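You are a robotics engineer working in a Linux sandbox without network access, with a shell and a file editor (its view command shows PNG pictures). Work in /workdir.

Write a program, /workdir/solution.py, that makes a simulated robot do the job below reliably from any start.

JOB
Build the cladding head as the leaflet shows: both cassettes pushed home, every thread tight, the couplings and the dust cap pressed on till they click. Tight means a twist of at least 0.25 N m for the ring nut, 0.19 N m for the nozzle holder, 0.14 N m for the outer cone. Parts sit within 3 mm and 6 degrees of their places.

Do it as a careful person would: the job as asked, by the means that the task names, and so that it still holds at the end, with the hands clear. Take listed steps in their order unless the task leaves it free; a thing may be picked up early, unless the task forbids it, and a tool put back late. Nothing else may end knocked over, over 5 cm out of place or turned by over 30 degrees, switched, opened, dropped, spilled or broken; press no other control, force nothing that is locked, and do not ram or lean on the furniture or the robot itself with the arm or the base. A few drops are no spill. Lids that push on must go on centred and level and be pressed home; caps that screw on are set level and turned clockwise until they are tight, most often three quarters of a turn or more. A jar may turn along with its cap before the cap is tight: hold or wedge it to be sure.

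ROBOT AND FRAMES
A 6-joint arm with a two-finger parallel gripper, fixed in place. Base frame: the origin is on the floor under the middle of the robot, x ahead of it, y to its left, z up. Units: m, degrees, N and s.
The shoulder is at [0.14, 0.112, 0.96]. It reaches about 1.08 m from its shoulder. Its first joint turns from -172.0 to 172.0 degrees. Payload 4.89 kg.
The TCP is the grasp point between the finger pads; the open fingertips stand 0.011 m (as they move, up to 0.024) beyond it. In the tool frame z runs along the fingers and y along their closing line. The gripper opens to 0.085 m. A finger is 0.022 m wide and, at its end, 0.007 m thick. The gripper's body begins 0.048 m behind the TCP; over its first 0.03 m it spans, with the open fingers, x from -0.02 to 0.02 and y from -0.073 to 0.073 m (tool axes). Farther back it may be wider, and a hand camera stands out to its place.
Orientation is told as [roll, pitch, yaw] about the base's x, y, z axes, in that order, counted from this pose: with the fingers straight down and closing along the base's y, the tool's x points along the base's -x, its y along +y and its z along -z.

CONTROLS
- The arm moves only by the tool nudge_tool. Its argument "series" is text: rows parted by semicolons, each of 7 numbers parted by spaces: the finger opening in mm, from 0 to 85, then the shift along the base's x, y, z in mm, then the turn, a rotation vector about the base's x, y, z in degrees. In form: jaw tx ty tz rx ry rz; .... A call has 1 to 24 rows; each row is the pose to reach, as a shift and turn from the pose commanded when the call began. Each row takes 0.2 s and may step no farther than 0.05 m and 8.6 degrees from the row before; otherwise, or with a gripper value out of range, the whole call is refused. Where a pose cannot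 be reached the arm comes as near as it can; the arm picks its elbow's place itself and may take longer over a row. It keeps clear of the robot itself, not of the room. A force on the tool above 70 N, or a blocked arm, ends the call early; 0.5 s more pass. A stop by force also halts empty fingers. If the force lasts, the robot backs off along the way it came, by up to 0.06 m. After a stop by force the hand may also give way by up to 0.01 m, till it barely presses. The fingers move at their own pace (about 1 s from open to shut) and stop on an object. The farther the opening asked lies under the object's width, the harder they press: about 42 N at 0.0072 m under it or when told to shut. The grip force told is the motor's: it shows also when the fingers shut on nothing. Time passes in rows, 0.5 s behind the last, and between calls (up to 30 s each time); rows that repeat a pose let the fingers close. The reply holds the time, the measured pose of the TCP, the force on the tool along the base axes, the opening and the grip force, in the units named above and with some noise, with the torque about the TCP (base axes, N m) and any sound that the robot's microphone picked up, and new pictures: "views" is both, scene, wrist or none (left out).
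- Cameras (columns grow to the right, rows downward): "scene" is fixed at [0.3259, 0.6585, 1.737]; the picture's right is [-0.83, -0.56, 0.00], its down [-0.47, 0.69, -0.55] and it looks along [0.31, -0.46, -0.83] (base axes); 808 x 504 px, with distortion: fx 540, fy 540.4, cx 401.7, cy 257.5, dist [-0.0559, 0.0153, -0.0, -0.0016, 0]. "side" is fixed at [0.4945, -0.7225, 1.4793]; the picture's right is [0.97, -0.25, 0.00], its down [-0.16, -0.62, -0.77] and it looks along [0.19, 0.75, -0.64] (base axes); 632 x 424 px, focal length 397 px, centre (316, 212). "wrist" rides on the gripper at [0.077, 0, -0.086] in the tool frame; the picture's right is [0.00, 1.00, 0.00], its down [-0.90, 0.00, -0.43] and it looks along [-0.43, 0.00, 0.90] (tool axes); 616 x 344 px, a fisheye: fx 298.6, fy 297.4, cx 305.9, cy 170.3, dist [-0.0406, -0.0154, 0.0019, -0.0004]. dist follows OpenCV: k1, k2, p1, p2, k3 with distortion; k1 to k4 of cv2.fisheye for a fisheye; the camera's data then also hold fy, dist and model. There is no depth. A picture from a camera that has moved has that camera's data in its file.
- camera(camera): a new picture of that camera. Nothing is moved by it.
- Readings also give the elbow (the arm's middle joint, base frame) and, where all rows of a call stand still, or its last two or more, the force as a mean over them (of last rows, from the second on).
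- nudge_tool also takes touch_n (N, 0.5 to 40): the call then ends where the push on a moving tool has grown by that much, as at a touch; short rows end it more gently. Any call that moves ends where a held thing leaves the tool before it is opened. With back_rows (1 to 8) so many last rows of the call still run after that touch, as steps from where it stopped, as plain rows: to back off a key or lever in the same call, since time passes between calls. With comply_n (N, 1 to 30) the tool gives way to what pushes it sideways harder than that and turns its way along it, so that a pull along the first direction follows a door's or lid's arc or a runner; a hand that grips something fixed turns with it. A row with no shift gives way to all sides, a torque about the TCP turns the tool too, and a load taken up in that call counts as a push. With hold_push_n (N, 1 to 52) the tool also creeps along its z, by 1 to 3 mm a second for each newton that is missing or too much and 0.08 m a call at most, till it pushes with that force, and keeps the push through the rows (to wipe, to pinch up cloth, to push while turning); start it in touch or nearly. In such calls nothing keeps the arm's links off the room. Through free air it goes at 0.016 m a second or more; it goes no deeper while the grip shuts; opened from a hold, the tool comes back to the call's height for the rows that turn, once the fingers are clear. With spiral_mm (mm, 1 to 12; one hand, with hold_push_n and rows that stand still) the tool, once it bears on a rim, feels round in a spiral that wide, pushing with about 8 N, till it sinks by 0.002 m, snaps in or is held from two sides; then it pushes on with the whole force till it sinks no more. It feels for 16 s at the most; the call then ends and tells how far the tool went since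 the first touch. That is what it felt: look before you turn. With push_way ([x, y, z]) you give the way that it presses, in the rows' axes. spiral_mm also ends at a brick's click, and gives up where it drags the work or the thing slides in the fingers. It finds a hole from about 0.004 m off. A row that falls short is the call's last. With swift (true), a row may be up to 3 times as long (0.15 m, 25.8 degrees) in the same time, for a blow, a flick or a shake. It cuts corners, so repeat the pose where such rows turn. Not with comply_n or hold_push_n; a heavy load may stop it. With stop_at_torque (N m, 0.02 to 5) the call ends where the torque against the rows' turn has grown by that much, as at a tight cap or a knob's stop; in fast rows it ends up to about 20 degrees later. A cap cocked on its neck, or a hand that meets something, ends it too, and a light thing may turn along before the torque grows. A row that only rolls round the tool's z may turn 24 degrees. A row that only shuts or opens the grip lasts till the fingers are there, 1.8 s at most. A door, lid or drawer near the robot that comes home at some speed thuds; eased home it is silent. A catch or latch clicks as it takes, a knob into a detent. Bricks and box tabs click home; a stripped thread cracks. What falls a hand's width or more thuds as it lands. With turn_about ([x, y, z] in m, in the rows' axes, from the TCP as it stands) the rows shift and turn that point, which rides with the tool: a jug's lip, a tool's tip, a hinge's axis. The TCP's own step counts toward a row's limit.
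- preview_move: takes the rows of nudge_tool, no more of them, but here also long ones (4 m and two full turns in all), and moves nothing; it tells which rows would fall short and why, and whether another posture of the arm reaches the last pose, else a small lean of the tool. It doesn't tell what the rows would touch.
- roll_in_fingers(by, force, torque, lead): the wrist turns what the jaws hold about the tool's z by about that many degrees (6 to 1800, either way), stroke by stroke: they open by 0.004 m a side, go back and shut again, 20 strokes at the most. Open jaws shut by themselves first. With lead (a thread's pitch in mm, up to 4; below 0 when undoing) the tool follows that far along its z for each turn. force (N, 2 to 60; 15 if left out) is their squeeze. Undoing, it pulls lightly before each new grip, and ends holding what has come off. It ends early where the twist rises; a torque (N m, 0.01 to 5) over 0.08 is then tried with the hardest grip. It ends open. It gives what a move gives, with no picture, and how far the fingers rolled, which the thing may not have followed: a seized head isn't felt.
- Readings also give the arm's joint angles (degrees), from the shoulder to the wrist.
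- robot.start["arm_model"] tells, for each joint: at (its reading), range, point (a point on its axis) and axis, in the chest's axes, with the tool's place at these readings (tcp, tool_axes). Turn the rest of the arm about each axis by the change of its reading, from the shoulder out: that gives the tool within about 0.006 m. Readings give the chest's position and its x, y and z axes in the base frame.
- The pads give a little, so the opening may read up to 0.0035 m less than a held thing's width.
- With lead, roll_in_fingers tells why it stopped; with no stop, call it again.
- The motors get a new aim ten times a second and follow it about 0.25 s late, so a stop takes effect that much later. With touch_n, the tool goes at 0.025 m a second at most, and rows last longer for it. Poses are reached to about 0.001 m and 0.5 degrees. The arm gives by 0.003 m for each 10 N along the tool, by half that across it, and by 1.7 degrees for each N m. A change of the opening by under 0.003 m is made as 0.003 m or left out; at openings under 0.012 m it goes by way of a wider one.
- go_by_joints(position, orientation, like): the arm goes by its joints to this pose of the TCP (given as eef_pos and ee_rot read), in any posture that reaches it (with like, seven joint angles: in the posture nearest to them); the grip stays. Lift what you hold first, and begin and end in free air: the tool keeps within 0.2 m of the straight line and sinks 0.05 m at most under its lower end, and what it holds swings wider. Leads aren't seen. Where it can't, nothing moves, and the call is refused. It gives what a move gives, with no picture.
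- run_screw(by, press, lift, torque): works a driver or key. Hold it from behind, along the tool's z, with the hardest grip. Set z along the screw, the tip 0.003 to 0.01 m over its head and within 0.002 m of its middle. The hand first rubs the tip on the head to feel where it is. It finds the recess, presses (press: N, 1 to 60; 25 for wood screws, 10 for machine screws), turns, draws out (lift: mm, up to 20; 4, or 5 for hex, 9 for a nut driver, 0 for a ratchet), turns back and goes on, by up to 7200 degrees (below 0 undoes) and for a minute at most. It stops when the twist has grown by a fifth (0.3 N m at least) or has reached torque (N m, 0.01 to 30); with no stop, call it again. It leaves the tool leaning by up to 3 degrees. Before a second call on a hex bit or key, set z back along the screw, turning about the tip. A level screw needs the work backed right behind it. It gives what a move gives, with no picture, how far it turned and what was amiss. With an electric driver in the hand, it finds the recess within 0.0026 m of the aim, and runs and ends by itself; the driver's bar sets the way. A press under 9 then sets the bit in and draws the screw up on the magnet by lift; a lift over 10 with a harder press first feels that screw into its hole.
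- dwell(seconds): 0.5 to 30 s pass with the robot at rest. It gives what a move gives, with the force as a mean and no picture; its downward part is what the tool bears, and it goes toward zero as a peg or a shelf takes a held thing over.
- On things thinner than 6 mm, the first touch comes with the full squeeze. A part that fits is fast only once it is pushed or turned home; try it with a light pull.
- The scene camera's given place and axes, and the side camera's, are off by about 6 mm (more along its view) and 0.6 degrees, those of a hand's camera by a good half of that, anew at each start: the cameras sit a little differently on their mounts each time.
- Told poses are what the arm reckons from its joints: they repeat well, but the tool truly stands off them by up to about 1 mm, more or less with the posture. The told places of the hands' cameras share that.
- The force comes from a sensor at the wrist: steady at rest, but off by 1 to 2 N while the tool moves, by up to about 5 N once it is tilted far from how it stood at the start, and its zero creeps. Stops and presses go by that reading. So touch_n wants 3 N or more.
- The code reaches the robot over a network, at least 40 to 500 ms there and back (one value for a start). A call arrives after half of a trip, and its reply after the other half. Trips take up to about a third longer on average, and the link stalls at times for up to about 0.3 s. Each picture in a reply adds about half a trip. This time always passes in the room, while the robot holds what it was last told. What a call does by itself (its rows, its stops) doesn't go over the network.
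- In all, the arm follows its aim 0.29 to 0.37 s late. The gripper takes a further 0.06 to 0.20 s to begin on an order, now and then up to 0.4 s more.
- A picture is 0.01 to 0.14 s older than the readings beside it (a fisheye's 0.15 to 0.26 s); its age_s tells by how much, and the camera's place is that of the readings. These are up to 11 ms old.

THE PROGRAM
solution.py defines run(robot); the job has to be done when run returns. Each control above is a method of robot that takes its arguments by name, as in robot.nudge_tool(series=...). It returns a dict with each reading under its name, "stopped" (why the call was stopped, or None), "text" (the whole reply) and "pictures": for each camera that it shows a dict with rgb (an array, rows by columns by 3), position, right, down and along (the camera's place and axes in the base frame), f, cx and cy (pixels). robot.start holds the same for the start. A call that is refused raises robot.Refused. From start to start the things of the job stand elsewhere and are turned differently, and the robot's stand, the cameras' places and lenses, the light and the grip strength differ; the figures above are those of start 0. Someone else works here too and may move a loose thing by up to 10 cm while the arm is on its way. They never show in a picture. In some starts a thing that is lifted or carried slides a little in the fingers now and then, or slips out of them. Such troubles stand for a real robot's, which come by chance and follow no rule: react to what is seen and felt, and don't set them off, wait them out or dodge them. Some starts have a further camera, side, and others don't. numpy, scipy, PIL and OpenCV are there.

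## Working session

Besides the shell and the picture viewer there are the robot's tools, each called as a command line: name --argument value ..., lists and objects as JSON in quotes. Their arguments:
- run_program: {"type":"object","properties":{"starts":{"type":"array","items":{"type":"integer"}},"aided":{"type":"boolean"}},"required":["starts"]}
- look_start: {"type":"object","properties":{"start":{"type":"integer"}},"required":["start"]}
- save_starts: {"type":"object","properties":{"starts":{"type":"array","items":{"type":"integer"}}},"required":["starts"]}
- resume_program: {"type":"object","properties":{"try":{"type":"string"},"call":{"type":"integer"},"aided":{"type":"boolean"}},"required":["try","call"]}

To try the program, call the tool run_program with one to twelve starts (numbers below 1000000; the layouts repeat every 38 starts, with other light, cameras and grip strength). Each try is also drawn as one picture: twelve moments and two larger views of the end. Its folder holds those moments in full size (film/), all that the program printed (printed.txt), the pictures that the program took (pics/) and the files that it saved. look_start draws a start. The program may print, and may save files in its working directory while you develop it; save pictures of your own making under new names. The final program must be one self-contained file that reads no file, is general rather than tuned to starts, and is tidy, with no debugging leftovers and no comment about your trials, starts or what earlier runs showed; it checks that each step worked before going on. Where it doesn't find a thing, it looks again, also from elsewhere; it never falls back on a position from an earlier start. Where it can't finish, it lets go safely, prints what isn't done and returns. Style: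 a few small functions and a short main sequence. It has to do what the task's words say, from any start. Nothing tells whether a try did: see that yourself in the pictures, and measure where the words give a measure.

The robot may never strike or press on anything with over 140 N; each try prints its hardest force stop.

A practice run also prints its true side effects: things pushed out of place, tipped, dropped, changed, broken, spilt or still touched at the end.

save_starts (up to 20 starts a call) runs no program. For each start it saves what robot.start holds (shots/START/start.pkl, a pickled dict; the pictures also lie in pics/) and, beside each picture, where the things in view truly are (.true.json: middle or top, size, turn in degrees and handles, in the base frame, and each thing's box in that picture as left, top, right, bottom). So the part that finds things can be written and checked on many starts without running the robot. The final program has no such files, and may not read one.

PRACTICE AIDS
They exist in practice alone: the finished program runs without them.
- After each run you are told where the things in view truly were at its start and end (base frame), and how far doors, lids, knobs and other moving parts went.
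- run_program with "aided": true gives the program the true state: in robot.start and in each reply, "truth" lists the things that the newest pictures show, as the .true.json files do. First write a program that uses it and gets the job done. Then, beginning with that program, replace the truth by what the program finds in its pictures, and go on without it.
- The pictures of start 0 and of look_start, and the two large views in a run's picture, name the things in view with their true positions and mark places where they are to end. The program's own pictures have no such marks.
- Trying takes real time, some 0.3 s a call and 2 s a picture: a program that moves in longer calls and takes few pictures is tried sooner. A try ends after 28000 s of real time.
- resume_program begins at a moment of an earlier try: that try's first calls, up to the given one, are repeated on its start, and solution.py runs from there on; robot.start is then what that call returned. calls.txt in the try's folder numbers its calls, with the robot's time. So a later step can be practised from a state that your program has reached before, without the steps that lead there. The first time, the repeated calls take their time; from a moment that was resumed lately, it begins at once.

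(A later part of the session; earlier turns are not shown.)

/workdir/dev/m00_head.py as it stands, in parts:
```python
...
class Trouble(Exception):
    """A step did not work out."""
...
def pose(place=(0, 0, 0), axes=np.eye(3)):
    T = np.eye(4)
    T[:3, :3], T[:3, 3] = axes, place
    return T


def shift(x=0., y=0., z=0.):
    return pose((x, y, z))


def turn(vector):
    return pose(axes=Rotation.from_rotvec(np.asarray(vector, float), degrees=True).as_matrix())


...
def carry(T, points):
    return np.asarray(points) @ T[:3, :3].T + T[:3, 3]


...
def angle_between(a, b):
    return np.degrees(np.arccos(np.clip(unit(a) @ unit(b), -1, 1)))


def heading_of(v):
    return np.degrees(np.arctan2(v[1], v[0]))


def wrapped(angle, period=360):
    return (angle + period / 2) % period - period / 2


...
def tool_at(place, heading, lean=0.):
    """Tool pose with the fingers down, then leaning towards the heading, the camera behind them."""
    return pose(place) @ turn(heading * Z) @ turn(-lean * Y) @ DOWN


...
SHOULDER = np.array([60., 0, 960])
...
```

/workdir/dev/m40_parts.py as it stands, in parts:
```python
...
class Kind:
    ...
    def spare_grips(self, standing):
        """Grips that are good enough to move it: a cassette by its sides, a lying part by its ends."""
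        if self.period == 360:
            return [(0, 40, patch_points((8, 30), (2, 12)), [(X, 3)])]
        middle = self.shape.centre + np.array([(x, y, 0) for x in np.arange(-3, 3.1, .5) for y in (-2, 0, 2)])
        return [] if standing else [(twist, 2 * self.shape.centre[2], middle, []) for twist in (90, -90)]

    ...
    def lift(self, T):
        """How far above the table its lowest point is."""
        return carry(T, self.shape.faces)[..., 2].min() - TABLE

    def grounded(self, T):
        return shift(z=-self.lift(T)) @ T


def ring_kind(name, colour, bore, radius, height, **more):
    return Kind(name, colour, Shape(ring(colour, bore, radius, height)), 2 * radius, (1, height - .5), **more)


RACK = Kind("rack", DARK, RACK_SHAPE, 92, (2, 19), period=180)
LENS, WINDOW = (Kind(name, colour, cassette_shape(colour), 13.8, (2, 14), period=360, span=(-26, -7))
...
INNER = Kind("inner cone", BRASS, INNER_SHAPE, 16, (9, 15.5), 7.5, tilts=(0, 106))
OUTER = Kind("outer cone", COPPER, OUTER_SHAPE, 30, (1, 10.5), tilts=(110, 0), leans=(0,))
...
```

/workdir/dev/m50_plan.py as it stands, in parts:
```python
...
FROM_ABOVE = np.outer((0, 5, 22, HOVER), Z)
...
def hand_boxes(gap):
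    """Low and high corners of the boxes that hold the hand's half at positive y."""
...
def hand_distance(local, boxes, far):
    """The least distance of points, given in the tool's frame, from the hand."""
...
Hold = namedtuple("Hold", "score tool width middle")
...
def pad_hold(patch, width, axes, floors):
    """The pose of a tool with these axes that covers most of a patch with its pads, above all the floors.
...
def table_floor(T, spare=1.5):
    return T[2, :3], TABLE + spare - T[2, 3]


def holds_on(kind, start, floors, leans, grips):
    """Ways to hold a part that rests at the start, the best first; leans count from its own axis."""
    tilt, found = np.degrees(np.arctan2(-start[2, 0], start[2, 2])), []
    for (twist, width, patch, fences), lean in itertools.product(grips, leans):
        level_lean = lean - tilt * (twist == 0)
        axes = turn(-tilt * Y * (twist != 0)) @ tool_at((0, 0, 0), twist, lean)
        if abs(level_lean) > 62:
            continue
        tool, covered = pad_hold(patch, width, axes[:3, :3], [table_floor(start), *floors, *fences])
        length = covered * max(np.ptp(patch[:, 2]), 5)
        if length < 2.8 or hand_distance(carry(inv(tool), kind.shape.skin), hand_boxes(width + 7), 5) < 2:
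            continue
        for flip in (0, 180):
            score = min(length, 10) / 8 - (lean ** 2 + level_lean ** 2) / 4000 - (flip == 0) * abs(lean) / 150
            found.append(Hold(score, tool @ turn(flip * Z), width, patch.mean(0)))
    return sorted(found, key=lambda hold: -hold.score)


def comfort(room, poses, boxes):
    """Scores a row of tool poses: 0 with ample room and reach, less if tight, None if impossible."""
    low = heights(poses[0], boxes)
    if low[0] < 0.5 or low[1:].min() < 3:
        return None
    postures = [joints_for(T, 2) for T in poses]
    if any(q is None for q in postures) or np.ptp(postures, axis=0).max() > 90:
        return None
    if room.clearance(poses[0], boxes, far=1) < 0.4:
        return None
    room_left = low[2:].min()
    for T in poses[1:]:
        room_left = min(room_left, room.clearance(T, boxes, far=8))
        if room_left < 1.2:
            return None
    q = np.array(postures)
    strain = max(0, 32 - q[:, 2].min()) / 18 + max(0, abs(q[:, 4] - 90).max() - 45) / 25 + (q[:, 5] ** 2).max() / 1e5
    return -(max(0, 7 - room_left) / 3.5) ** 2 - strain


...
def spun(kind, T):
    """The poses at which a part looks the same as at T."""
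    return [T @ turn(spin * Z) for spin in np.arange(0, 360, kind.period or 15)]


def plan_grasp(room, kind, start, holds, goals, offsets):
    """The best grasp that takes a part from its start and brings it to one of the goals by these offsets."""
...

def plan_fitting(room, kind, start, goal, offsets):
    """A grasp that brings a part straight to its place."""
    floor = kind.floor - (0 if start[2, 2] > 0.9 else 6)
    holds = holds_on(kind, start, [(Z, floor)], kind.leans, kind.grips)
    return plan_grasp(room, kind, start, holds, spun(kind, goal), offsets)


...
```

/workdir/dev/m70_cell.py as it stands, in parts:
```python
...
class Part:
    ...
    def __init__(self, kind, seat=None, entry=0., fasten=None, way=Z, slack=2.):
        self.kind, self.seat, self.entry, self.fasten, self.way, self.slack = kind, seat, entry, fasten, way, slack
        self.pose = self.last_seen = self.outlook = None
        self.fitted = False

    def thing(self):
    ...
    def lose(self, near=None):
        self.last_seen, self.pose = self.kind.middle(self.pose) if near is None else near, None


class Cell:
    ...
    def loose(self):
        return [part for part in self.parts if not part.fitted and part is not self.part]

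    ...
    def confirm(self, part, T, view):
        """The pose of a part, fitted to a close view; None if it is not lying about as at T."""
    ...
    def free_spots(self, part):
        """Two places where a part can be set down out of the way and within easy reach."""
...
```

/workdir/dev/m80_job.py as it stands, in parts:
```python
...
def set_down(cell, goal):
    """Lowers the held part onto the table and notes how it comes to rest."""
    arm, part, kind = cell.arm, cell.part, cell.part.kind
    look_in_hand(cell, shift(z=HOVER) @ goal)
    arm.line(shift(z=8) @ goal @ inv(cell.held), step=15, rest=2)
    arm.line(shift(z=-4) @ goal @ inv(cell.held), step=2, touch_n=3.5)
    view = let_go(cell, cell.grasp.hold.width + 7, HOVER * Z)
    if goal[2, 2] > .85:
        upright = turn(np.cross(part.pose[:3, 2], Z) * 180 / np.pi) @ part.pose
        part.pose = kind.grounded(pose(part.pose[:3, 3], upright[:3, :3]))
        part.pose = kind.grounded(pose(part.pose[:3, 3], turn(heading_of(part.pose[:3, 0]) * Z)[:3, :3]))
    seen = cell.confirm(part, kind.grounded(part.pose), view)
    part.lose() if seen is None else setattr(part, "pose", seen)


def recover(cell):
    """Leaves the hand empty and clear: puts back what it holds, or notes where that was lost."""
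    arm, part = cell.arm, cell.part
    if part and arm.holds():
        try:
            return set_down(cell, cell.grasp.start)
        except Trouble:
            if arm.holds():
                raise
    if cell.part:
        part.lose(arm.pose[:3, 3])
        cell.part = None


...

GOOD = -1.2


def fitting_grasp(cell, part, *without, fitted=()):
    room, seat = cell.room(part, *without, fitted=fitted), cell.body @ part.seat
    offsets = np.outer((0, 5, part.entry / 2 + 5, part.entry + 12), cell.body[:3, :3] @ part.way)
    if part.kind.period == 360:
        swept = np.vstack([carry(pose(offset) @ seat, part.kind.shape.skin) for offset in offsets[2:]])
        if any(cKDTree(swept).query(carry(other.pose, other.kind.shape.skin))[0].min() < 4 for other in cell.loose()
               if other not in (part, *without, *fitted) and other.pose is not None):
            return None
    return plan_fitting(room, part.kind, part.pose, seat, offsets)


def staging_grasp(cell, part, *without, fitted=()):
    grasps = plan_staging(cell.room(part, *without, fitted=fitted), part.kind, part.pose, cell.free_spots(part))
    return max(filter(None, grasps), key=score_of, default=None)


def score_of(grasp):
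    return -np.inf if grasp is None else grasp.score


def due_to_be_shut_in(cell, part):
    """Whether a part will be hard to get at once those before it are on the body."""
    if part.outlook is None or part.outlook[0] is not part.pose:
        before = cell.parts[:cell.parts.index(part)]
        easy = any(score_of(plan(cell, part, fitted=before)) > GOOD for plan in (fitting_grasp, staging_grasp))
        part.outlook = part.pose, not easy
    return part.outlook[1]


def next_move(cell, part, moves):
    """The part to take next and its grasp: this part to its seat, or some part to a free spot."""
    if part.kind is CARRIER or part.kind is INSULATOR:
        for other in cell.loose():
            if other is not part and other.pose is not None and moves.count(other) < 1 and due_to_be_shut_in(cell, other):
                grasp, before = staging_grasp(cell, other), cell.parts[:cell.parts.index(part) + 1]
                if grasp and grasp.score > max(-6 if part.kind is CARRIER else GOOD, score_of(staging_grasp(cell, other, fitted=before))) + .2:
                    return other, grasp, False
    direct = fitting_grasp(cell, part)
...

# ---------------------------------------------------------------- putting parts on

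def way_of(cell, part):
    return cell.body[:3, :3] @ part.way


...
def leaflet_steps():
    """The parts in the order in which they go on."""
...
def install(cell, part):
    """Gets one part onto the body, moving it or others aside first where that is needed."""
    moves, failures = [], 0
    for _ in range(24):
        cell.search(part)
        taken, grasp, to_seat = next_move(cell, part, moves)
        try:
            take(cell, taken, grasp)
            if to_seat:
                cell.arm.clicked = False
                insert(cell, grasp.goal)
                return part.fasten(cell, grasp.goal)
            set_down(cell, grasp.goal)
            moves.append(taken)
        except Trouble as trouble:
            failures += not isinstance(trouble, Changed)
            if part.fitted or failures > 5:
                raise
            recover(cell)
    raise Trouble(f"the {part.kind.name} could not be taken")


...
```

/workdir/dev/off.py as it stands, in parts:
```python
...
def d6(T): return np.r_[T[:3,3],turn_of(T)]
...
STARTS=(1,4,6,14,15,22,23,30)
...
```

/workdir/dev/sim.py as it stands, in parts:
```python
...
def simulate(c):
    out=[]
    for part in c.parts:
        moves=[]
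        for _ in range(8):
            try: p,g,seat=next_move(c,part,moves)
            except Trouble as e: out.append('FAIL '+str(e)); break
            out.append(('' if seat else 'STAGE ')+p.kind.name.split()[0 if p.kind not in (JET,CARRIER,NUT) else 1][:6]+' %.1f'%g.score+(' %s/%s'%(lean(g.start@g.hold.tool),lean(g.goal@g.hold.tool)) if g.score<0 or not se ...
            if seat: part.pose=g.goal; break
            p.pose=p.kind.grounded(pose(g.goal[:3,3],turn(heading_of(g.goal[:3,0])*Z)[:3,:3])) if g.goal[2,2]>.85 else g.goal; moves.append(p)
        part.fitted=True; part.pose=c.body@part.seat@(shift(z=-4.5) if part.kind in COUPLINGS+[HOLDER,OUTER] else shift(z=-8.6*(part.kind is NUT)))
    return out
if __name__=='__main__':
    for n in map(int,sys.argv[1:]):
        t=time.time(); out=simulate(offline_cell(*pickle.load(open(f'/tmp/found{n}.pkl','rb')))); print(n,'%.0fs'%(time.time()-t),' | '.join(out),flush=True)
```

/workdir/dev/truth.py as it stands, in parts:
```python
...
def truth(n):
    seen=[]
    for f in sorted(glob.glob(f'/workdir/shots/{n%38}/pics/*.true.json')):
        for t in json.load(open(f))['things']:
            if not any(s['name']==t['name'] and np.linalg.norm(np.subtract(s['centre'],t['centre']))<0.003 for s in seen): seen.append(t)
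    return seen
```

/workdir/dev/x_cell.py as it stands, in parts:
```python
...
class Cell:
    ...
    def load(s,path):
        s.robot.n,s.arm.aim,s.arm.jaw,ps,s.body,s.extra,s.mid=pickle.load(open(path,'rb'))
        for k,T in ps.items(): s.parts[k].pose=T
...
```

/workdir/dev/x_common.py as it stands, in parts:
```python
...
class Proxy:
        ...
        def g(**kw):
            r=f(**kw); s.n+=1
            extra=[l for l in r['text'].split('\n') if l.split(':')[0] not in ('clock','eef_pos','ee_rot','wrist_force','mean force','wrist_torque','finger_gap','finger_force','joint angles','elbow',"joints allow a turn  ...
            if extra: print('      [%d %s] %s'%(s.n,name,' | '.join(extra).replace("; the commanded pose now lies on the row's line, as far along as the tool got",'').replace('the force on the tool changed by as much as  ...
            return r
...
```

View /workdir/v/a.png

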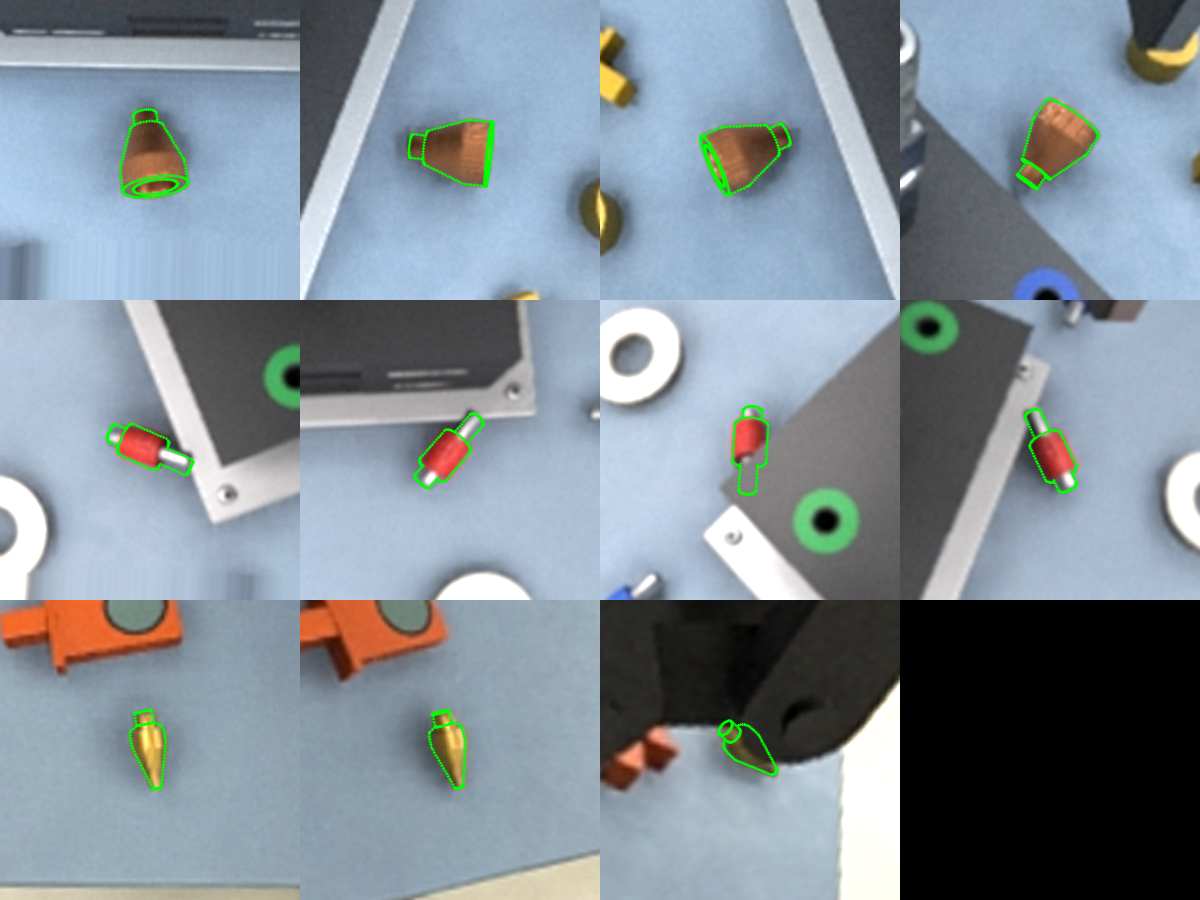

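```bash
cd /workdir/dev; python3 - <<'E'
s=open('m50_plan.py').read()
a=s.index("def holds_on"); b=s.index("def comfort")
s=s[:a]+'''def tilt_of(T):
    return np.degrees(np.arctan2(-T[2, 0], T[2, 2]))


def holds_on(kind, start, floor, leans, grips, put_tilt):
    """Ways to hold a part that rests at the start and is put down at a tilt; leans count from its own axis."""
    tilt, found = tilt_of(start), {}
    for (twist, width, patch, fences), lean in itertools.product(grips, leans):
        level_leans = np.array([lean - tilt, lean - put_tilt] if twist == 0 else [lean, lean])
        if abs(level_leans[0]) > 62:
            continue
        axes, middle = turn(-tilt * Y * (twist != 0)) @ tool_at((0, 0, 0), twist, lean), patch.mean(0)
        shifts = [[], [table_floor(start, 5.5)]] + [[(side * Z, side * middle[2] - 1)] for side in (1, -1) if abs(tilt) > 45]
        for n, aside in enumerate(shifts):
            tool, covered = pad_hold(patch, width, axes[:3, :3], [table_floor(start), floor, *fences, *aside])
            length = covered * max(np.ptp(patch[:, 2]), 5)
            if length < 2.8 or hand_distance(carry(inv(tool), kind.shape.skin), hand_boxes(width + 7), 5) < 2:
                continue
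            for flip in (0, 180):
                score = min(length, 10) / 8 - (level_leans ** 2).sum() / 4000 - (flip == 0) * abs(level_leans).max() / 200
                key = twist, width, lean, flip, *np.round(tool[:3, 3] / 2)
                found.setdefault(key, Hold(score - .4 * (n > 0), tool @ turn(flip * Z), width, middle))
    return list(found.values())


'''+s[b:]
a=s.index("def plan_fitting")
s=s[:a]+'''def score_of(choice):
    return -np.inf if choice is None else choice.score


def plan_fitting(room, kind, start, goal, offsets):
    """A grasp that brings a part straight to its place, or to just short of it for a small drop."""
    grasps = []
    for short in (0, 5.5) if kind is INNER and start[2, 2] < .9 else (0,):
        holds = holds_on(kind, start, (Z, kind.floor - short), kind.leans, kind.grips, 0)
        grasps.append(plan_grasp(room, kind, start, holds, spun(kind, goal @ shift(z=short)), offsets))
    return max(grasps, key=score_of)


def plan_staging(room, kind, start, spots):
    """A grasp that sets a part down on one of the spots, turned so that it is handy there."""
    def plan(put_tilt, leans, grips, headings):
        rest = kind.grounded(turn(put_tilt * Y))
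        goals = [shift(*spot) @ turn((heading_of(spot - SHOULDER[:2]) + heading) * Z)
                 @ pose(-kind.middle(rest) * (1, 1, 0)) @ rest for spot in spots for heading in headings]
        return plan_grasp(room, kind, start, holds_on(kind, start, table_floor(rest), leans, grips, put_tilt), goals, FROM_ABOVE)

    standing, all_round = abs(tilt_of(start)) < 25, range(0, 360, 30)
    for put_tilt in (0, 12, 22) if kind is OUTER and not standing else ():
        grasp = plan(put_tilt, range(45, 76, 5), kind.grips, all_round)
        if score_of(grasp) > -1.6:
            return grasp
    headings = (45, -45, 75, -75) if kind.period == 360 else all_round if standing else (135, -135)
    return plan(min(kind.tilts, key=lambda tilt: abs(tilt - abs(tilt_of(start)))),
                range(-50 * (kind.period == 360 or not standing), 151, 5), kind.grips + kind.spare_grips(standing), headings)
'''
open('m50_plan.py','w').write(s)

s=open('m40_parts.py').read()
s=s.replace('''        return shift(z=-self.lift(T)) @ T
''','''        return shift(z=-self.lift(T)) @ T

    def settled(self, T):
        """The resting pose that it falls into when it is let go at T."""
        tilt = min(self.tilts, key=lambda tilt: abs(tilt - angle_between(T[:3, 2], Z)))
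        rest = turn(heading_of(T[:3, 2 if tilt % 180 else 0]) * Z) @ turn(tilt * Y)
        return self.grounded(pose(self.middle(T) - self.middle(rest)) @ rest)
''')
open('m40_parts.py','w').write(s)

s=open('m80_job.py').read()
a=s.index("    if goal[2, 2] > .85:"); b=s.index("def recover")
s=s[:a]+'''    seen = cell.confirm(part, kind.settled(part.pose), view)
    if seen is None:
        part.lose()
    else:
        part.pose = seen


'''+s[b:]
a=s.index("GOOD = -1.2"); b=s.index("# ---------------------------------------------------------------- putting parts on")
s=s[:a]+'''GOOD = -1.2
Move = namedtuple("Move", "score part grasp to_seat")


def move_aside(cell, part, room, start):
    grasp = plan_staging(room, part.kind, start, cell.free_spots(part))
    return Move(score_of(grasp), part, grasp, False)


def move_to_seat(cell, part, room, start, stops=2):
    """The first of the moves that bring a part to its seat, scored by the hardest of them."""
    offsets = np.outer((0, 5, part.entry / 2 + 5, part.entry + 12), way_of(cell, part))
    grasp = plan_fitting(room, part.kind, start, cell.body @ part.seat, offsets)
    direct = Move(score_of(grasp), part, grasp, True)
    aside = move_aside(cell, part, room, start) if direct.score < GOOD and stops and part.moves < 4 else None
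    if score_of(aside) > direct.score + .5:
        after = move_to_seat(cell, part, room, part.kind.settled(aside.grasp.goal), stops - 1)
        return max(direct, aside._replace(score=min(aside.score, after.score) - .5), key=score_of)
    return direct


def with_room_made(cell, part, plan):
    """The plan's move for a part, or the moving of a neighbour if that makes it much easier."""
    moves = [plan(cell, part, cell.room(part), part.pose)]
    ends = [part.kind.middle(part.pose), carry(cell.body, part.seat[:3, 3] + part.entry * part.way)]
    distances = {other: norm(other.kind.middle(other.pose) - ends, axis=1).min() - other.kind.shape.radius
                 for other in cell.loose() if other is not part and other.pose is not None and other.moves < 3}
    for other in sorted(distances, key=distances.get)[:5]:
        if max(map(score_of, moves)) < GOOD and distances[other] < 130:
            aside = move_aside(cell, other, cell.room(other), other.pose)
            if aside.grasp:
                after = plan(cell, part, cell.room(part, other), part.pose)
                moves.append(aside._replace(score=max(min(aside.score, after.score) - .6, -20 - distances[other] / 50)))
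    move = max(moves, key=score_of)
    if move.grasp is None:
        raise Trouble(f"no way to get hold of the {part.kind.name}")
    return move


def in_the_way(cell, part, other):
    """Whether another part stands where this one has to slide in."""
    path = np.vstack([carry(cell.body @ pose(far * part.way) @ part.seat, part.kind.shape.skin) for far in (30, part.entry + 14)])
    return cKDTree(path).query(carry(other.pose, other.kind.shape.skin))[0].min() < 5


def about_to_be_shut_in(cell, part, other):
    """Whether another part, which will be hard to get at in its turn, gets harder with this one on the body."""
    def room_before(later):
        return cell.room(other, fitted=cell.parts[:cell.parts.index(later)])

    if other.moves > 1 or norm(carry(inv(cell.body), other.kind.middle(other.pose))[:2]) > 190:
        return False
    if other.outlook is None or other.outlook[0] is not other.pose:
        other.outlook = other.pose, move_to_seat(cell, other, room_before(other), other.pose).score
    if other.outlook[1] > GOOD:
        return False
    now, later = (move_aside(cell, other, room, other.pose).score
                  for room in (cell.room(other), room_before(cell.parts[cell.parts.index(part) + 1])))
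    return now > max(later, other.outlook[1]) + .4


def next_move(cell, part):
    """What to move next so as to get this part to its seat."""
    for other in cell.loose():
        if other is not part and other.pose is not None and (in_the_way(cell, part, other) or about_to_be_shut_in(cell, part, other)):
            return with_room_made(cell, other, move_aside)
    return with_room_made(cell, part, move_to_seat)


'''+s[b:]
s=s.replace("    moves, failures = [], 0\n","    failures = 0\n").replace("taken, grasp, to_seat = next_move(cell, part, moves)","_, taken, grasp, to_seat = next_move(cell, part)").replace("            moves.append(taken)\n","            taken.moves += 1\n")
open('m80_job.py','w').write(s)
s=open('m70_cell.py').read()
s=s.replace("        self.fitted = False\n","        self.fitted, self.moves = False, 0\n")
open('m70_cell.py','w').write(s)

s=open('sim.py').read()
s=s.replace("p,g,seat=next_move(c,part,moves)","_,p,g,seat=next_move(c,part)").replace("p.pose=p.kind.grounded(pose(g.goal[:3,3],turn(heading_of(g.goal[:3,0])*Z)[:3,:3])) if g.goal[2,2]>.85 else g.goal; moves.append(p)","p.pose=p.kind.settled(g.goal); p.moves+=1")
s=s.replace("            out.append(('' if seat","            if g.score<-.5 or not seat: out.append(('' if seat")
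s=s.replace("if __name__","""def from_truth(n):
    body=pickle.load(open('/workdir/dev/bodies.pkl','rb'))[n]; body=body[0] if isinstance(body,tuple) else body
    yaw=heading_of(body[:3,0])
    if abs(yaw)<10: body=shift(round(body[0,3]/25)*25,round(body[1,3]/25)*25,740)
    else: body=shift(body[0,3],body[1,3],740)@turn(np.sign(yaw)*45*Z)
    tr=truth(n); P=[]; extra=iter([(-200,-200),(-200,300),(-220,50),(-220,-100),(-220,150),(-220,-300)])
    for p in leaflet_steps():
        k=p.kind; t=next((t for t in tr if t['name']==k.name),None)
        if t is None: P.append(k.grounded(body@shift(*next(extra)))); continue
        tr.remove(t); R=turn((t['yaw']+(180 if t['tilt']>45 else 90 if k.period==360 else 0))*Z)@turn(t['tilt']*Y)
        P.append(pose(1000*np.array(t['centre'])-k.middle(R))@R)
        if k.lift(P[-1])<1.5: P[-1]=k.grounded(P[-1])
    return body,body@shift(175),body@shift(0,-330),P
if __name__""").replace("pickle.load(open(f'/tmp/found{n}.pkl','rb'))","(pickle.load(open(f'/tmp/found{n}.pkl','rb')) if os.path.exists(f'/tmp/found{n}.pkl') else from_truth(n))")
open('sim.py','w').write(s)
E
cat > /tmp/t9.py <<'E'
__name__='x'
exec(open('/workdir/dev/sim.py').read())
for n in STARTS:
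    b,l,r,P=pickle.load(open(f'/tmp/found{n}.pkl','rb')); b2,_,_,Q=from_truth(n); K=[p.kind for p in leaflet_steps()]
    print(n,d6(inv(b)@b2)[[0,1,5]],[round(wrapped(heading_of(P[i][:3,0 if i in(0,1,8) else 2])-heading_of(Q[i][:3,0 if i in(0,1,8) else 2]),90 if i==8 else 360)) for i in (0,1,2,3,4,8)],[(K[i].name,round(heading_of(T[i][:3,2]))) for T in (P,Q) for i in (12,14,15,16,17) if T[i][2,2]<.9])
E
python3 /tmp/t9.py; export OMP_NUM_THREADS=1; python3 sim.py 1 4 6 14 & python3 sim.py 15 22 23 30; wait
```

```text
1 [-10.8    5.99   0.05] [0, 0, -2, -1, 0, 2] []
4 [  0.43 -25.68  -0.04] [0, 0, 3, 0, -1, 0] []
6 [-0.04 -0.08 -0.02] [0, 0, 171, 0, 0, 1] []
14 [ 0.36 -0.12 -0.06] [1, 0, 0, -3, -1, 0] []
15 [-0.27  0.18  0.03] [0, 1, -1, -2, 1, 0] [('inner cone', -169), ('inner cone', 45)]
22 [-0.14  0.19 -0.01] [0, 0, 0, 2, 0, 0] [('powder jet', -169), ('powder jet', -79)]
23 [ 0.01 -0.4  -0.04] [0, -1, 0, 1, 2, 0] []
30 [ 0.58 -0.34 -0.04] [0, 0, 8, 0, 1, 0] [('powder jet', 50), ('powder jet', -41)]
15 9s FAIL no way to get hold of the inner cone | STAGE outer -1.3 50d/60u
22 8s blue -0.7 25u/65d | STAGE nut 0.7 25u/25u | STAGE outer -1.3 50d/60u | jet -1.1 20d/55u
1 20s STAGE outer 1.0 0u/0d | STAGE outer -1.2 50d/60u
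4 11s STAGE lens 0.3 20d/20d | coolin -0.6 35u/35u | STAGE outer -1.3 50d/60u
23 17s lens -0.9 5d/5d | STAGE red 1.1 0u/0d | STAGE coolin 1.1 10d/10d | STAGE outer -1.3 50d/60u
30 9s STAGE blue -0.3 25d/25d | STAGE green 0.1 25u/25u | STAGE outer -0.1 45d/53u | jet -1.3 20d/56u
6 20s STAGE lens 0.3 20d/20d | STAGE red -1.8 20d/20d | STAGE outer -1.2 50d/60u
14 9s STAGE blue 1.1 0u/0d | insula -0.7 35u/35u | STAGE outer -1.0 50d/60u
```

```bash
cd /workdir; ls; ls dev; wc -l dev/*.py; cat dev/mk.sh; cat dev/m00_head.py dev/m10_arm.py
```

```text
dev
pics
runs
shots
solution.py
start0
v
M0.npy
ba0.py
base0.py
bodies.pkl
cal.pkl
m00_head.py
m10_arm.py
m20_mesh.py
m30_view.py
m40_parts.py
m50_plan.py
m60_find.py
m65_table.py
m70_cell.py
m80_job.py
mk.sh
off.py
sim.py
tools.py
truth.py
x1.py
x2.py
x3.py
x4.py
x5.py
x6.py
x7.py
x8.py
x_cell.py
x_common.py
    52 dev/ba0.py
    76 dev/base0.py
   129 dev/m00_head.py
    77 dev/m10_arm.py
   100 dev/m20_mesh.py
   116 dev/m30_view.py
   119 dev/m40_parts.py
   228 dev/m50_plan.py
    47 dev/m60_find.py
   210 dev/m65_table.py
   183 dev/m70_cell.py
   347 dev/m80_job.py
    27 dev/off.py
    38 dev/sim.py
    48 dev/tools.py
     7 dev/truth.py
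    30 dev/x1.py
    21 dev/x2.py
    35 dev/x3.py
    43 dev/x4.py
    14 dev/x5.py
    10 dev/x6.py
    39 dev/x7.py
    23 dev/x8.py
    79 dev/x_cell.py
    39 dev/x_common.py
  2137 total
#!/bin/bash
cd /workdir/dev; f=""; for m in "$@"; do f="$f $m.py"; done; cat $f > ../solution.py; python3 -m py_compile ../solution.py && rm -rf ../__pycache__
"""Builds the cladding head in the order of its leaflet.

Lengths are in millimetres, angles in degrees, poses are 4x4 matrices in the base frame.
"""
import itertools
from collections import namedtuple

import cv2
import numpy as np
from numpy.linalg import inv, norm
from scipy.ndimage import gaussian_filter1d
from scipy.optimize import linear_sum_assignment
from scipy.spatial import cKDTree
from scipy.spatial.transform import Rotation

X, Y, Z = np.eye(3)


class Trouble(Exception):
    """A step did not work out."""


# ---------------------------------------------------------------- geometry

def unit(v):
    v = np.asarray(v, float)
    return v / (norm(v, axis=-1, keepdims=True) + 1e-12)


def pose(place=(0, 0, 0), axes=np.eye(3)):
    T = np.eye(4)
    T[:3, :3], T[:3, 3] = axes, place
    return T


def shift(x=0., y=0., z=0.):
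    return pose((x, y, z))


def turn(vector):
    return pose(axes=Rotation.from_rotvec(np.asarray(vector, float), degrees=True).as_matrix())


def turn_of(T):
    return Rotation.from_matrix(T[:3, :3]).as_rotvec(degrees=True)


def carry(T, points):
    return np.asarray(points) @ T[:3, :3].T + T[:3, 3]


def nudged(T, step):
    """T after a small shift and turn, both in its own axes."""
    return T @ pose(step[:3]) @ turn(step[3:6])


def between(A, B, share):
    """The pose at this share of the straight way from A to B."""
    T = turn(share * turn_of(B @ inv(A))) @ A
    T[:3, 3] = A[:3, 3] + share * (B[:3, 3] - A[:3, 3])
    return T


def angle_between(a, b):
    return np.degrees(np.arccos(np.clip(unit(a) @ unit(b), -1, 1)))


def heading_of(v):
    return np.degrees(np.arctan2(v[1], v[0]))


def wrapped(angle, period=360):
    return (angle + period / 2) % period - period / 2


DOWN = turn(180 * Y)


def tool_at(place, heading, lean=0.):
    """Tool pose with the fingers down, then leaning towards the heading, the camera behind them."""
    return pose(place) @ turn(heading * Z) @ turn(-lean * Y) @ DOWN


# ---------------------------------------------------------------- kinematics

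SHOULDER = np.array([60., 0, 960])
UPPER_ARM, FOREARM, SIDESTEP, WRIST_LINK, HAND_LINK = 425., 392., 134., 100., 242.
JOINT_RANGE = np.array([[-165, 165], [-90, 107], [14, 158], [-60, 267], [22, 158], [-171, 171]])


def arm_frames(q):
    """The tool's pose and the arm's corner points at the six joint angles."""
    out, side = turn(q[0] * Z)[:3, :2].T

    def ray(angle):
        return out * np.sin(np.radians(angle)) + Z * np.cos(np.radians(angle))

    pitch = q[1] + q[2] - q[3]
    elbow = SHOULDER + UPPER_ARM * ray(q[1])
    fore = elbow + FOREARM * ray(q[1] + q[2])
    wrist = fore + SIDESTEP * side
    knuckle = wrist + WRIST_LINK * ray(pitch + 90)
    T = turn(q[0] * Z) @ turn(pitch * Y) @ turn((90 - q[4]) * X) @ DOWN @ turn(q[5] * Z)
    T[:3, 3] = knuckle + HAND_LINK * T[:3, 2]
    return T, np.array([elbow, fore, wrist, knuckle])


def joints_for(T, spare=0.):
    """Joint angles for a tool pose, elbow up; None if it is out of reach or near a joint's end."""
    x_axis, z_axis = T[:3, 0], T[:3, 2]
    knuckle = T[:3, 3] - HAND_LINK * z_axis - SHOULDER
    span = np.hypot(*knuckle[:2])
    if span < 2 * SIDESTEP:
        return None
    base = np.arctan2(knuckle[1], knuckle[0]) - np.arcsin(SIDESTEP / span)
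    out, side = np.array([np.cos(base), np.sin(base), 0]), np.array([-np.sin(base), np.cos(base), 0])
    link = unit(np.cross(z_axis, side))
    wrist = knuckle - WRIST_LINK * link
    r, z = wrist @ out, wrist[2]
    bend = (r * r + z * z - UPPER_ARM ** 2 - FOREARM ** 2) / (2 * UPPER_ARM * FOREARM)
    if abs(bend) >= 1:
        return None
    elbow = np.arccos(bend)
    upper = np.arctan2(r, z) - np.arctan2(FOREARM * np.sin(elbow), UPPER_ARM + FOREARM * bend)
    pitch = np.arctan2(-link[2], link @ out)
    roll = np.arctan2(x_axis @ np.cross(link, z_axis), -x_axis @ link)
    q = np.degrees([base, upper, elbow, upper + elbow - pitch, np.arccos(z_axis @ side), roll])
    inside = (q > JOINT_RANGE[:, 0] + spare) & (q < JOINT_RANGE[:, 1] - spare)
    return q if inside.all() else None


# ---------------------------------------------------------------- moving the arm

class Arm:
    """Sends rows to the robot and keeps its last readings."""

    def __init__(self, robot):
        self.robot, self.jaw, self.clicked = robot, 85., False
        self.note(robot.start, moved_itself=True)

    def note(self, reply, moved_itself=False):
        axes = Rotation.from_euler("xyz", reply["ee_rot"], degrees=True).as_matrix()
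        self.reply = reply
        self.pose = pose(1000 * np.array(reply["eef_pos"]), axes) @ DOWN
        self.joints = np.delete(reply["joint angles"], 2)
        self.force = np.array(reply["wrist_force"])
        self.gap = 1000 * reply["finger_gap"]
        self.clicked |= any(sound in reply.get("text", "") for sound in ("snap", "click"))
        if moved_itself:
            self.aim = self.pose
        return reply

    def follow(self, poses, jaw=None, views="none", **options):
        """Runs through the poses; True unless something stopped the arm on the way."""
        self.jaw = self.jaw if jaw is None else float(np.clip(jaw, 0, 85))
        poses = list(poses)
        while poses:
            steps = [np.r_[T[:3, 3] - self.aim[:3, 3], turn_of(T @ inv(self.aim))] for T in poses[:24]]
            count = 1
            while count < len(steps) and norm(steps[count][3:] - steps[count - 1][3:]) < 8.5:
                count += 1
            rows = "; ".join(" ".join(f"{v:.3f}" for v in (self.jaw, *step)) for step in steps[:count])
            self.aim, poses = poses[count - 1], poses[count:]
            reply = self.robot.nudge_tool(series=rows, views="none" if poses else views, **options)
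            cut_short = bool(reply["stopped"]) or "out of reach" in reply["text"]
            at_rest = count > 2 and np.allclose(steps[count - 3], steps[count - 1])
            self.note(reply, cut_short or at_rest or "hold_push_n" in options or "comply_n" in options)
            if cut_short:
                return False
        return True

    def line(self, goal, step=40., rest=0, **options):
        """Goes straight to the goal, by rows of at most this many millimetres."""
        far = max(norm(goal[:3, 3] - self.aim[:3, 3]) / step, norm(turn_of(goal @ inv(self.aim))) / 8)
        shares = np.linspace(0, 1, int(np.ceil(far)) + 1)[1:] if far else [1.]
        return self.follow([between(self.aim, goal, s) for s in shares] + [goal] * rest, **options)

    def sweep(self, stations, rest=0, **options):
        """Goes through the joint postures, evenly in the joints."""
        return self.follow(swept_poses(stations) + [arm_frames(stations[-1])[0]] * rest, **options)

    def set_jaw(self, jaw, rest=1, **options):
        return self.follow([self.aim] * rest, jaw, **options)

    def feel_for_hole(self, way, force):
        return self.follow([self.aim] * 4, hold_push_n=force, spiral_mm=3.5, push_way=list(way))

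    def roll(self, **options):
        return self.note(self.robot.roll_in_fingers(**options), moved_itself=True)

    def holds(self):
        """Whether something keeps the fingers from closing as far as they were told."""
        return self.gap > self.jaw + 2


def swept_poses(stations):
    """Tool poses along the joint postures, no farther apart than a row may be."""
    poses = []
    for a, b in zip(stations, stations[1:]):
        for count in itertools.count(max(1, int(np.abs(b - a).max() / 8))):
            leg = [arm_frames(a + s * (b - a))[0] for s in np.linspace(0, 1, count + 1)]
            if all(norm(B[:3, 3] - A[:3, 3]) < 44 and norm(turn_of(B @ inv(A))) < 7.6
                   for A, B in zip(leg, leg[1:])):
                break
        poses += leg[1:]
    return poses
```

```bash
cd /workdir; cat dev/m20_mesh.py dev/m30_view.py
```

```text
# ---------------------------------------------------------------- meshes

def lathe(colour, *outline, at=np.eye(4), sides=36):
    """A turned piece from its (radius, height) outline, given from the bottom outwards and up."""
    r, z = np.array(outline, float).T
    around = np.exp(2j * np.pi * np.arange(sides) / sides) * (1 + 3.3 / sides ** 2)
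    flat = r[:, None] * around
    return carry(at, np.stack([flat.real, flat.imag, z[:, None] + 0 * flat.real], -1)), colour


def prism(colour, corners, low, high, at=np.eye(4)):
    """An upright piece over a convex anticlockwise polygon."""
    rim = np.array(corners, float)
    hub = 0 * rim + rim.mean(0)
    rings = [np.c_[ring, np.full(len(rim), z)] for ring, z in ((hub, low), (rim, low), (rim, high), (hub, high))]
    return carry(at, rings), colour


def block(colour, xs, ys, zs, at=np.eye(4)):
    (x0, x1), (y0, y1) = sorted(xs), sorted(ys)
    return prism(colour, [(x0, y0), (x1, y0), (x1, y1), (x0, y1)], *sorted(zs), at)


def disc(colour, radius, at, rise=0.05):
    """A round mark on a face, such as a hole."""
    return lathe(colour, (radius, 0), (radius, rise), (0, rise), at=at)


def ring(colour, bore, radius, height):
    return lathe(colour, (bore, 0), (radius, 0), (radius, height), (bore, height), (bore, 0))


class Shape:
    """Flat faces with colours, points along their edges, and points all over them."""

    def __init__(self, *pieces, spacing=1.5):
        faces, colours, edges = [], [], []
        for grid, colour in pieces:
            beside = np.roll(grid, -1, 1)
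            quads = np.stack([grid[:-1], beside[:-1], beside[1:], grid[1:]], 2)
            normals = face_normals(quads)
            rims = np.stack([grid[:-1], beside[:-1], normals, np.roll(normals, 1, 0)], 2)
            seams = np.stack([grid[:-1], grid[1:], normals, np.roll(normals, 1, 1)], 2)
            edges += [rims[0 if np.allclose(grid[0], grid[-1]) else 1:].reshape(-1, 4, 3), seams.reshape(-1, 4, 3)]
            faces.append(quads.reshape(-1, 4, 3))
            colours += [colour] * len(faces[-1])
        self.faces, self.colours = np.concatenate(faces), np.array(colours)
        self.normals = face_normals(self.faces)
        self.sample_edges(np.concatenate(edges), spacing)
        self.skin = skin_points(self.faces, 2 * spacing)
        corners = self.faces.reshape(-1, 3)
        self.centre = (corners.min(0) + corners.max(0)) / 2
        self.radius = norm(corners - self.centre, axis=1).max()

    def sample_edges(self, edges, spacing):
        length = norm(edges[:, 1] - edges[:, 0], axis=1)
        fold = (edges[:, 2] * edges[:, 3]).sum(1)
        counts = np.where((length > 0.3) & (fold < 0.9999), np.ceil(length / spacing), 0).astype(int)
        which = np.repeat(np.arange(len(edges)), counts)
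        share = (np.concatenate([np.arange(n) for n in counts]) + 0.5) / counts[which]
        along = (edges[:, 1] - edges[:, 0])[which]
        self.edge_points = edges[which, 0] + share[:, None] * along
        self.edge_steps = along / counts[which, None]
        self.edge_normals, self.edge_sharp = edges[which, 2:], fold[which] < 0.5

    def fronts(self, eye):
        return ((eye - self.faces[:, 0]) * self.normals).sum(1) > 0

    def hides(self, eye, points):
        """Which of the points lie behind this shape, seen from the eye (all in its own frame)."""
        front = self.fronts(eye)
        quads, normals = self.faces[front] - eye, self.normals[front]
        rays = points - eye
        rays = (rays - 0.8 * unit(rays)).astype(np.float32)
        hit = rays @ normals.T.astype(np.float32) < (quads[:, 0] * normals).sum(1)
        for corner in range(4):
            hit &= rays @ np.cross(quads[:, corner - 1], quads[:, corner]).T.astype(np.float32) <= 0
        return hit.any(1)

    def outline(self, eye):
        """Numbers of the edge points that show from the eye."""
        facing = np.einsum("nk,njk->nj", unit(eye - self.edge_points), self.edge_normals)
        shown = np.flatnonzero((facing.prod(1) < 0) | (self.edge_sharp & (facing.min(1) > 0)))
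        return shown[~self.hides(eye, self.edge_points[shown])]


def face_normals(quads):
    return unit(np.cross(quads[..., 2, :] - quads[..., 0, :], quads[..., 3, :] - quads[..., 1, :]))


def skin_points(faces, spacing):
    points = []
    for a, b, c, d in faces:
        u, v = (np.linspace(0, 1, int(max(norm(p - q), norm(r - s)) / spacing) + 2)[:, None]
                for p, q, r, s in ((a, b, c, d), (a, d, b, c)))
        points.append(((a + u * (b - a)) * (1 - v[:, None]) + (d + u * (c - d)) * v[:, None]).reshape(-1, 3))
    points = np.concatenate(points)
    return points[np.unique(np.round(points / spacing * 1.3), axis=0, return_index=True)[1]]


# ---------------------------------------------------------------- pictures

NOMINAL_MOUNT = shift(77, 0, -86) @ turn(-25.5 * Y) @ turn(90 * Z)
WIDE_REACHES = (8, 6, 4, 3, 2, 1.5, 1, 1)


class View:
    """A picture of the hand's fisheye camera with the tool pose and the opening it was taken at."""

    def __init__(self, picture, tool, gap, mount):
        self.rgb = np.asarray(picture["rgb"], np.float32)
        self.focal = np.array([picture["f"], picture["fy"]])
        self.middle = np.array([picture["cx"], picture["cy"]])
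        self.bend = np.r_[np.array(picture["dist"])[3::-1], 1]
        self.size = np.array(self.rgb.shape[1::-1])
        self.tool, self.hand = tool, (hand_shape(gap), tool)
        self.remount(mount)

    def remount(self, mount):
        self.pose = self.tool @ mount
        self.eye = self.pose[:3, 3]

    def project(self, points):
        local = (np.asarray(points) - self.eye) @ self.pose[:3, :3]
        off = np.hypot(local[..., 0], local[..., 1]) + 1e-9
        angle = np.minimum(np.arctan2(off, local[..., 2]), 1.5)
        return self.middle + self.focal * local[..., :2] * (angle * np.polyval(self.bend, angle ** 2) / off)[..., None]

    def rays(self, pixels):
        flat = (np.asarray(pixels) - self.middle) / self.focal
        angle = off = norm(flat, axis=-1, keepdims=True) + 1e-9
        for _ in range(6):
            angle = off / np.polyval(self.bend, angle ** 2)
        return np.concatenate([flat / off * np.sin(angle), np.cos(angle)], -1) @ self.pose[:3, :3].T

    def on_level(self, pixels, height):
        rays = self.rays(pixels)
        return self.eye + rays * (height - self.eye[2]) / np.minimum(rays[..., 2:], -1e-3)

    def shows(self, pixels, border=4):
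        inside = ((pixels > border) & (pixels < self.size - 1 - border)).all(-1)
        return inside & (norm(pixels - self.middle, axis=-1) < self.size[0] / 2 - 12 - border)


def sample(image, pixels, how=cv2.INTER_CUBIC):
    return cv2.remap(image, pixels.astype(np.float32), None, how, borderMode=cv2.BORDER_REPLICATE)


def edge_terms(shape, T, view, reach, others=()):
    """Searches the picture across each visible edge of a shape at the pose T.

    Gives, for each edge point: its place, the pixels that it moves across the edge for each
    millimetre, the pixels from it to the edge in the picture, its length and that edge's strength.
    """
    shown = shape.outline(carry(inv(T), view.eye))
    points = carry(T, shape.edge_points[shown])
    keep = view.shows(view.project(points))
    for other, place in others:
        back = inv(place)
        keep[keep] = ~other.hides(carry(back, view.eye), carry(back, points[keep]))
    shown, points = shown[keep], points[keep]
    if not len(points):
        return np.zeros((0, 3)), np.zeros((0, 3)), *np.zeros((3, 0))
    pixels = view.project(points)
    slopes = np.stack([view.project(points + 0.05 * axis) - pixels for axis in (X, Y, Z)], -1) / 0.05
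    along = np.einsum("njk,nk->nj", slopes, shape.edge_steps[shown] @ T[:3, :3].T)
    across = unit(along[:, ::-1] * (1, -1))
    offsets = np.arange(-np.ceil(2 * reach) - 2, np.ceil(2 * reach) + 2.1, 0.5)
    lines = pixels[:, None] + offsets[:, None] * across[:, None]
    profile = sum(sample(view.rgb, lines + s * unit(along)[:, None]) for s in (-0.8, 0.8)) / 2
    strength = 2 * norm(gaussian_filter1d(profile, 1.2, axis=1, order=1), axis=-1)
    peak = (strength[:, 1:-1] >= strength[:, :-2]) & (strength[:, 1:-1] >= strength[:, 2:])
    best = 1 + np.argmax(peak * np.sqrt(strength[:, 1:-1]) * np.exp(-0.5 * (offsets[1:-1] / reach) ** 2), axis=1)
    before, top, after = (strength[np.arange(len(best)), best + k] for k in (-1, 0, 1))
    found = offsets[best] + 0.25 * np.clip((after - before) / (2 * top - before - after + 1e-6), -1, 1)
    return points, np.einsum("nj,njk->nk", across, slopes), found, norm(along, axis=1), top


def robust_step(rows, found, length, strength, reach, firmness, step):
    """The change of a step that best brings the edges to where they were found, ignoring strays."""
    trust, change = np.minimum(length, 4) / 4 * np.clip((strength - 3) / 20, 0, 1), 0 * step
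    for width in (0.9, 0.63, 0.45):
        weighted = rows.T * trust / (1 + ((found - rows @ change) / (width * reach)) ** 2) ** 2
        change = np.linalg.solve(weighted @ rows + firmness, weighted @ found - firmness @ step)
    return change


def motion_rows(points, slopes, frame):
    """How far edge points move in the picture for a shift and a turn in the frame's axes."""
    axes = frame[:3, :3]
    return np.c_[slopes @ axes, np.radians(np.cross(points - frame[:3, 3], slopes) @ axes)]


def fit(shape, T, views, slack, frame=None, others=(), reaches=(4, 3, 2, 1.5, 1, 1)):
    """Moves a pose till the shape's edges lie on those in the pictures.

    slack tells how far it is likely to be off along and about the axes of the frame.
    """
    frame = pose(carry(T, shape.centre)) if frame is None else frame
    firmness = np.diag(1 / np.maximum(slack, 1e-3) ** 2)
    inner, step = inv(frame) @ T, np.zeros(6)
    for reach in reaches:
        moved = nudged(frame, step)
        points, slopes, found, length, strength = map(np.concatenate, zip(
            *(edge_terms(shape, moved @ inner, view, reach, others) for view in views)))
        rows = motion_rows(points, slopes, pose(moved[:3, 3], frame[:3, :3]))
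        step += robust_step(rows, found, length, strength, reach, firmness, step)
    return nudged(frame, step) @ inner


def edge_match(shape, T, view, others=()):
    """The share of a shape's visible edges that the picture bears out."""
    _, _, found, length, strength = edge_terms(shape, T, view, 1, others)
    return (length * (abs(found) < 0.9) * (strength > 6)).sum() / (length.sum() + 10)
```

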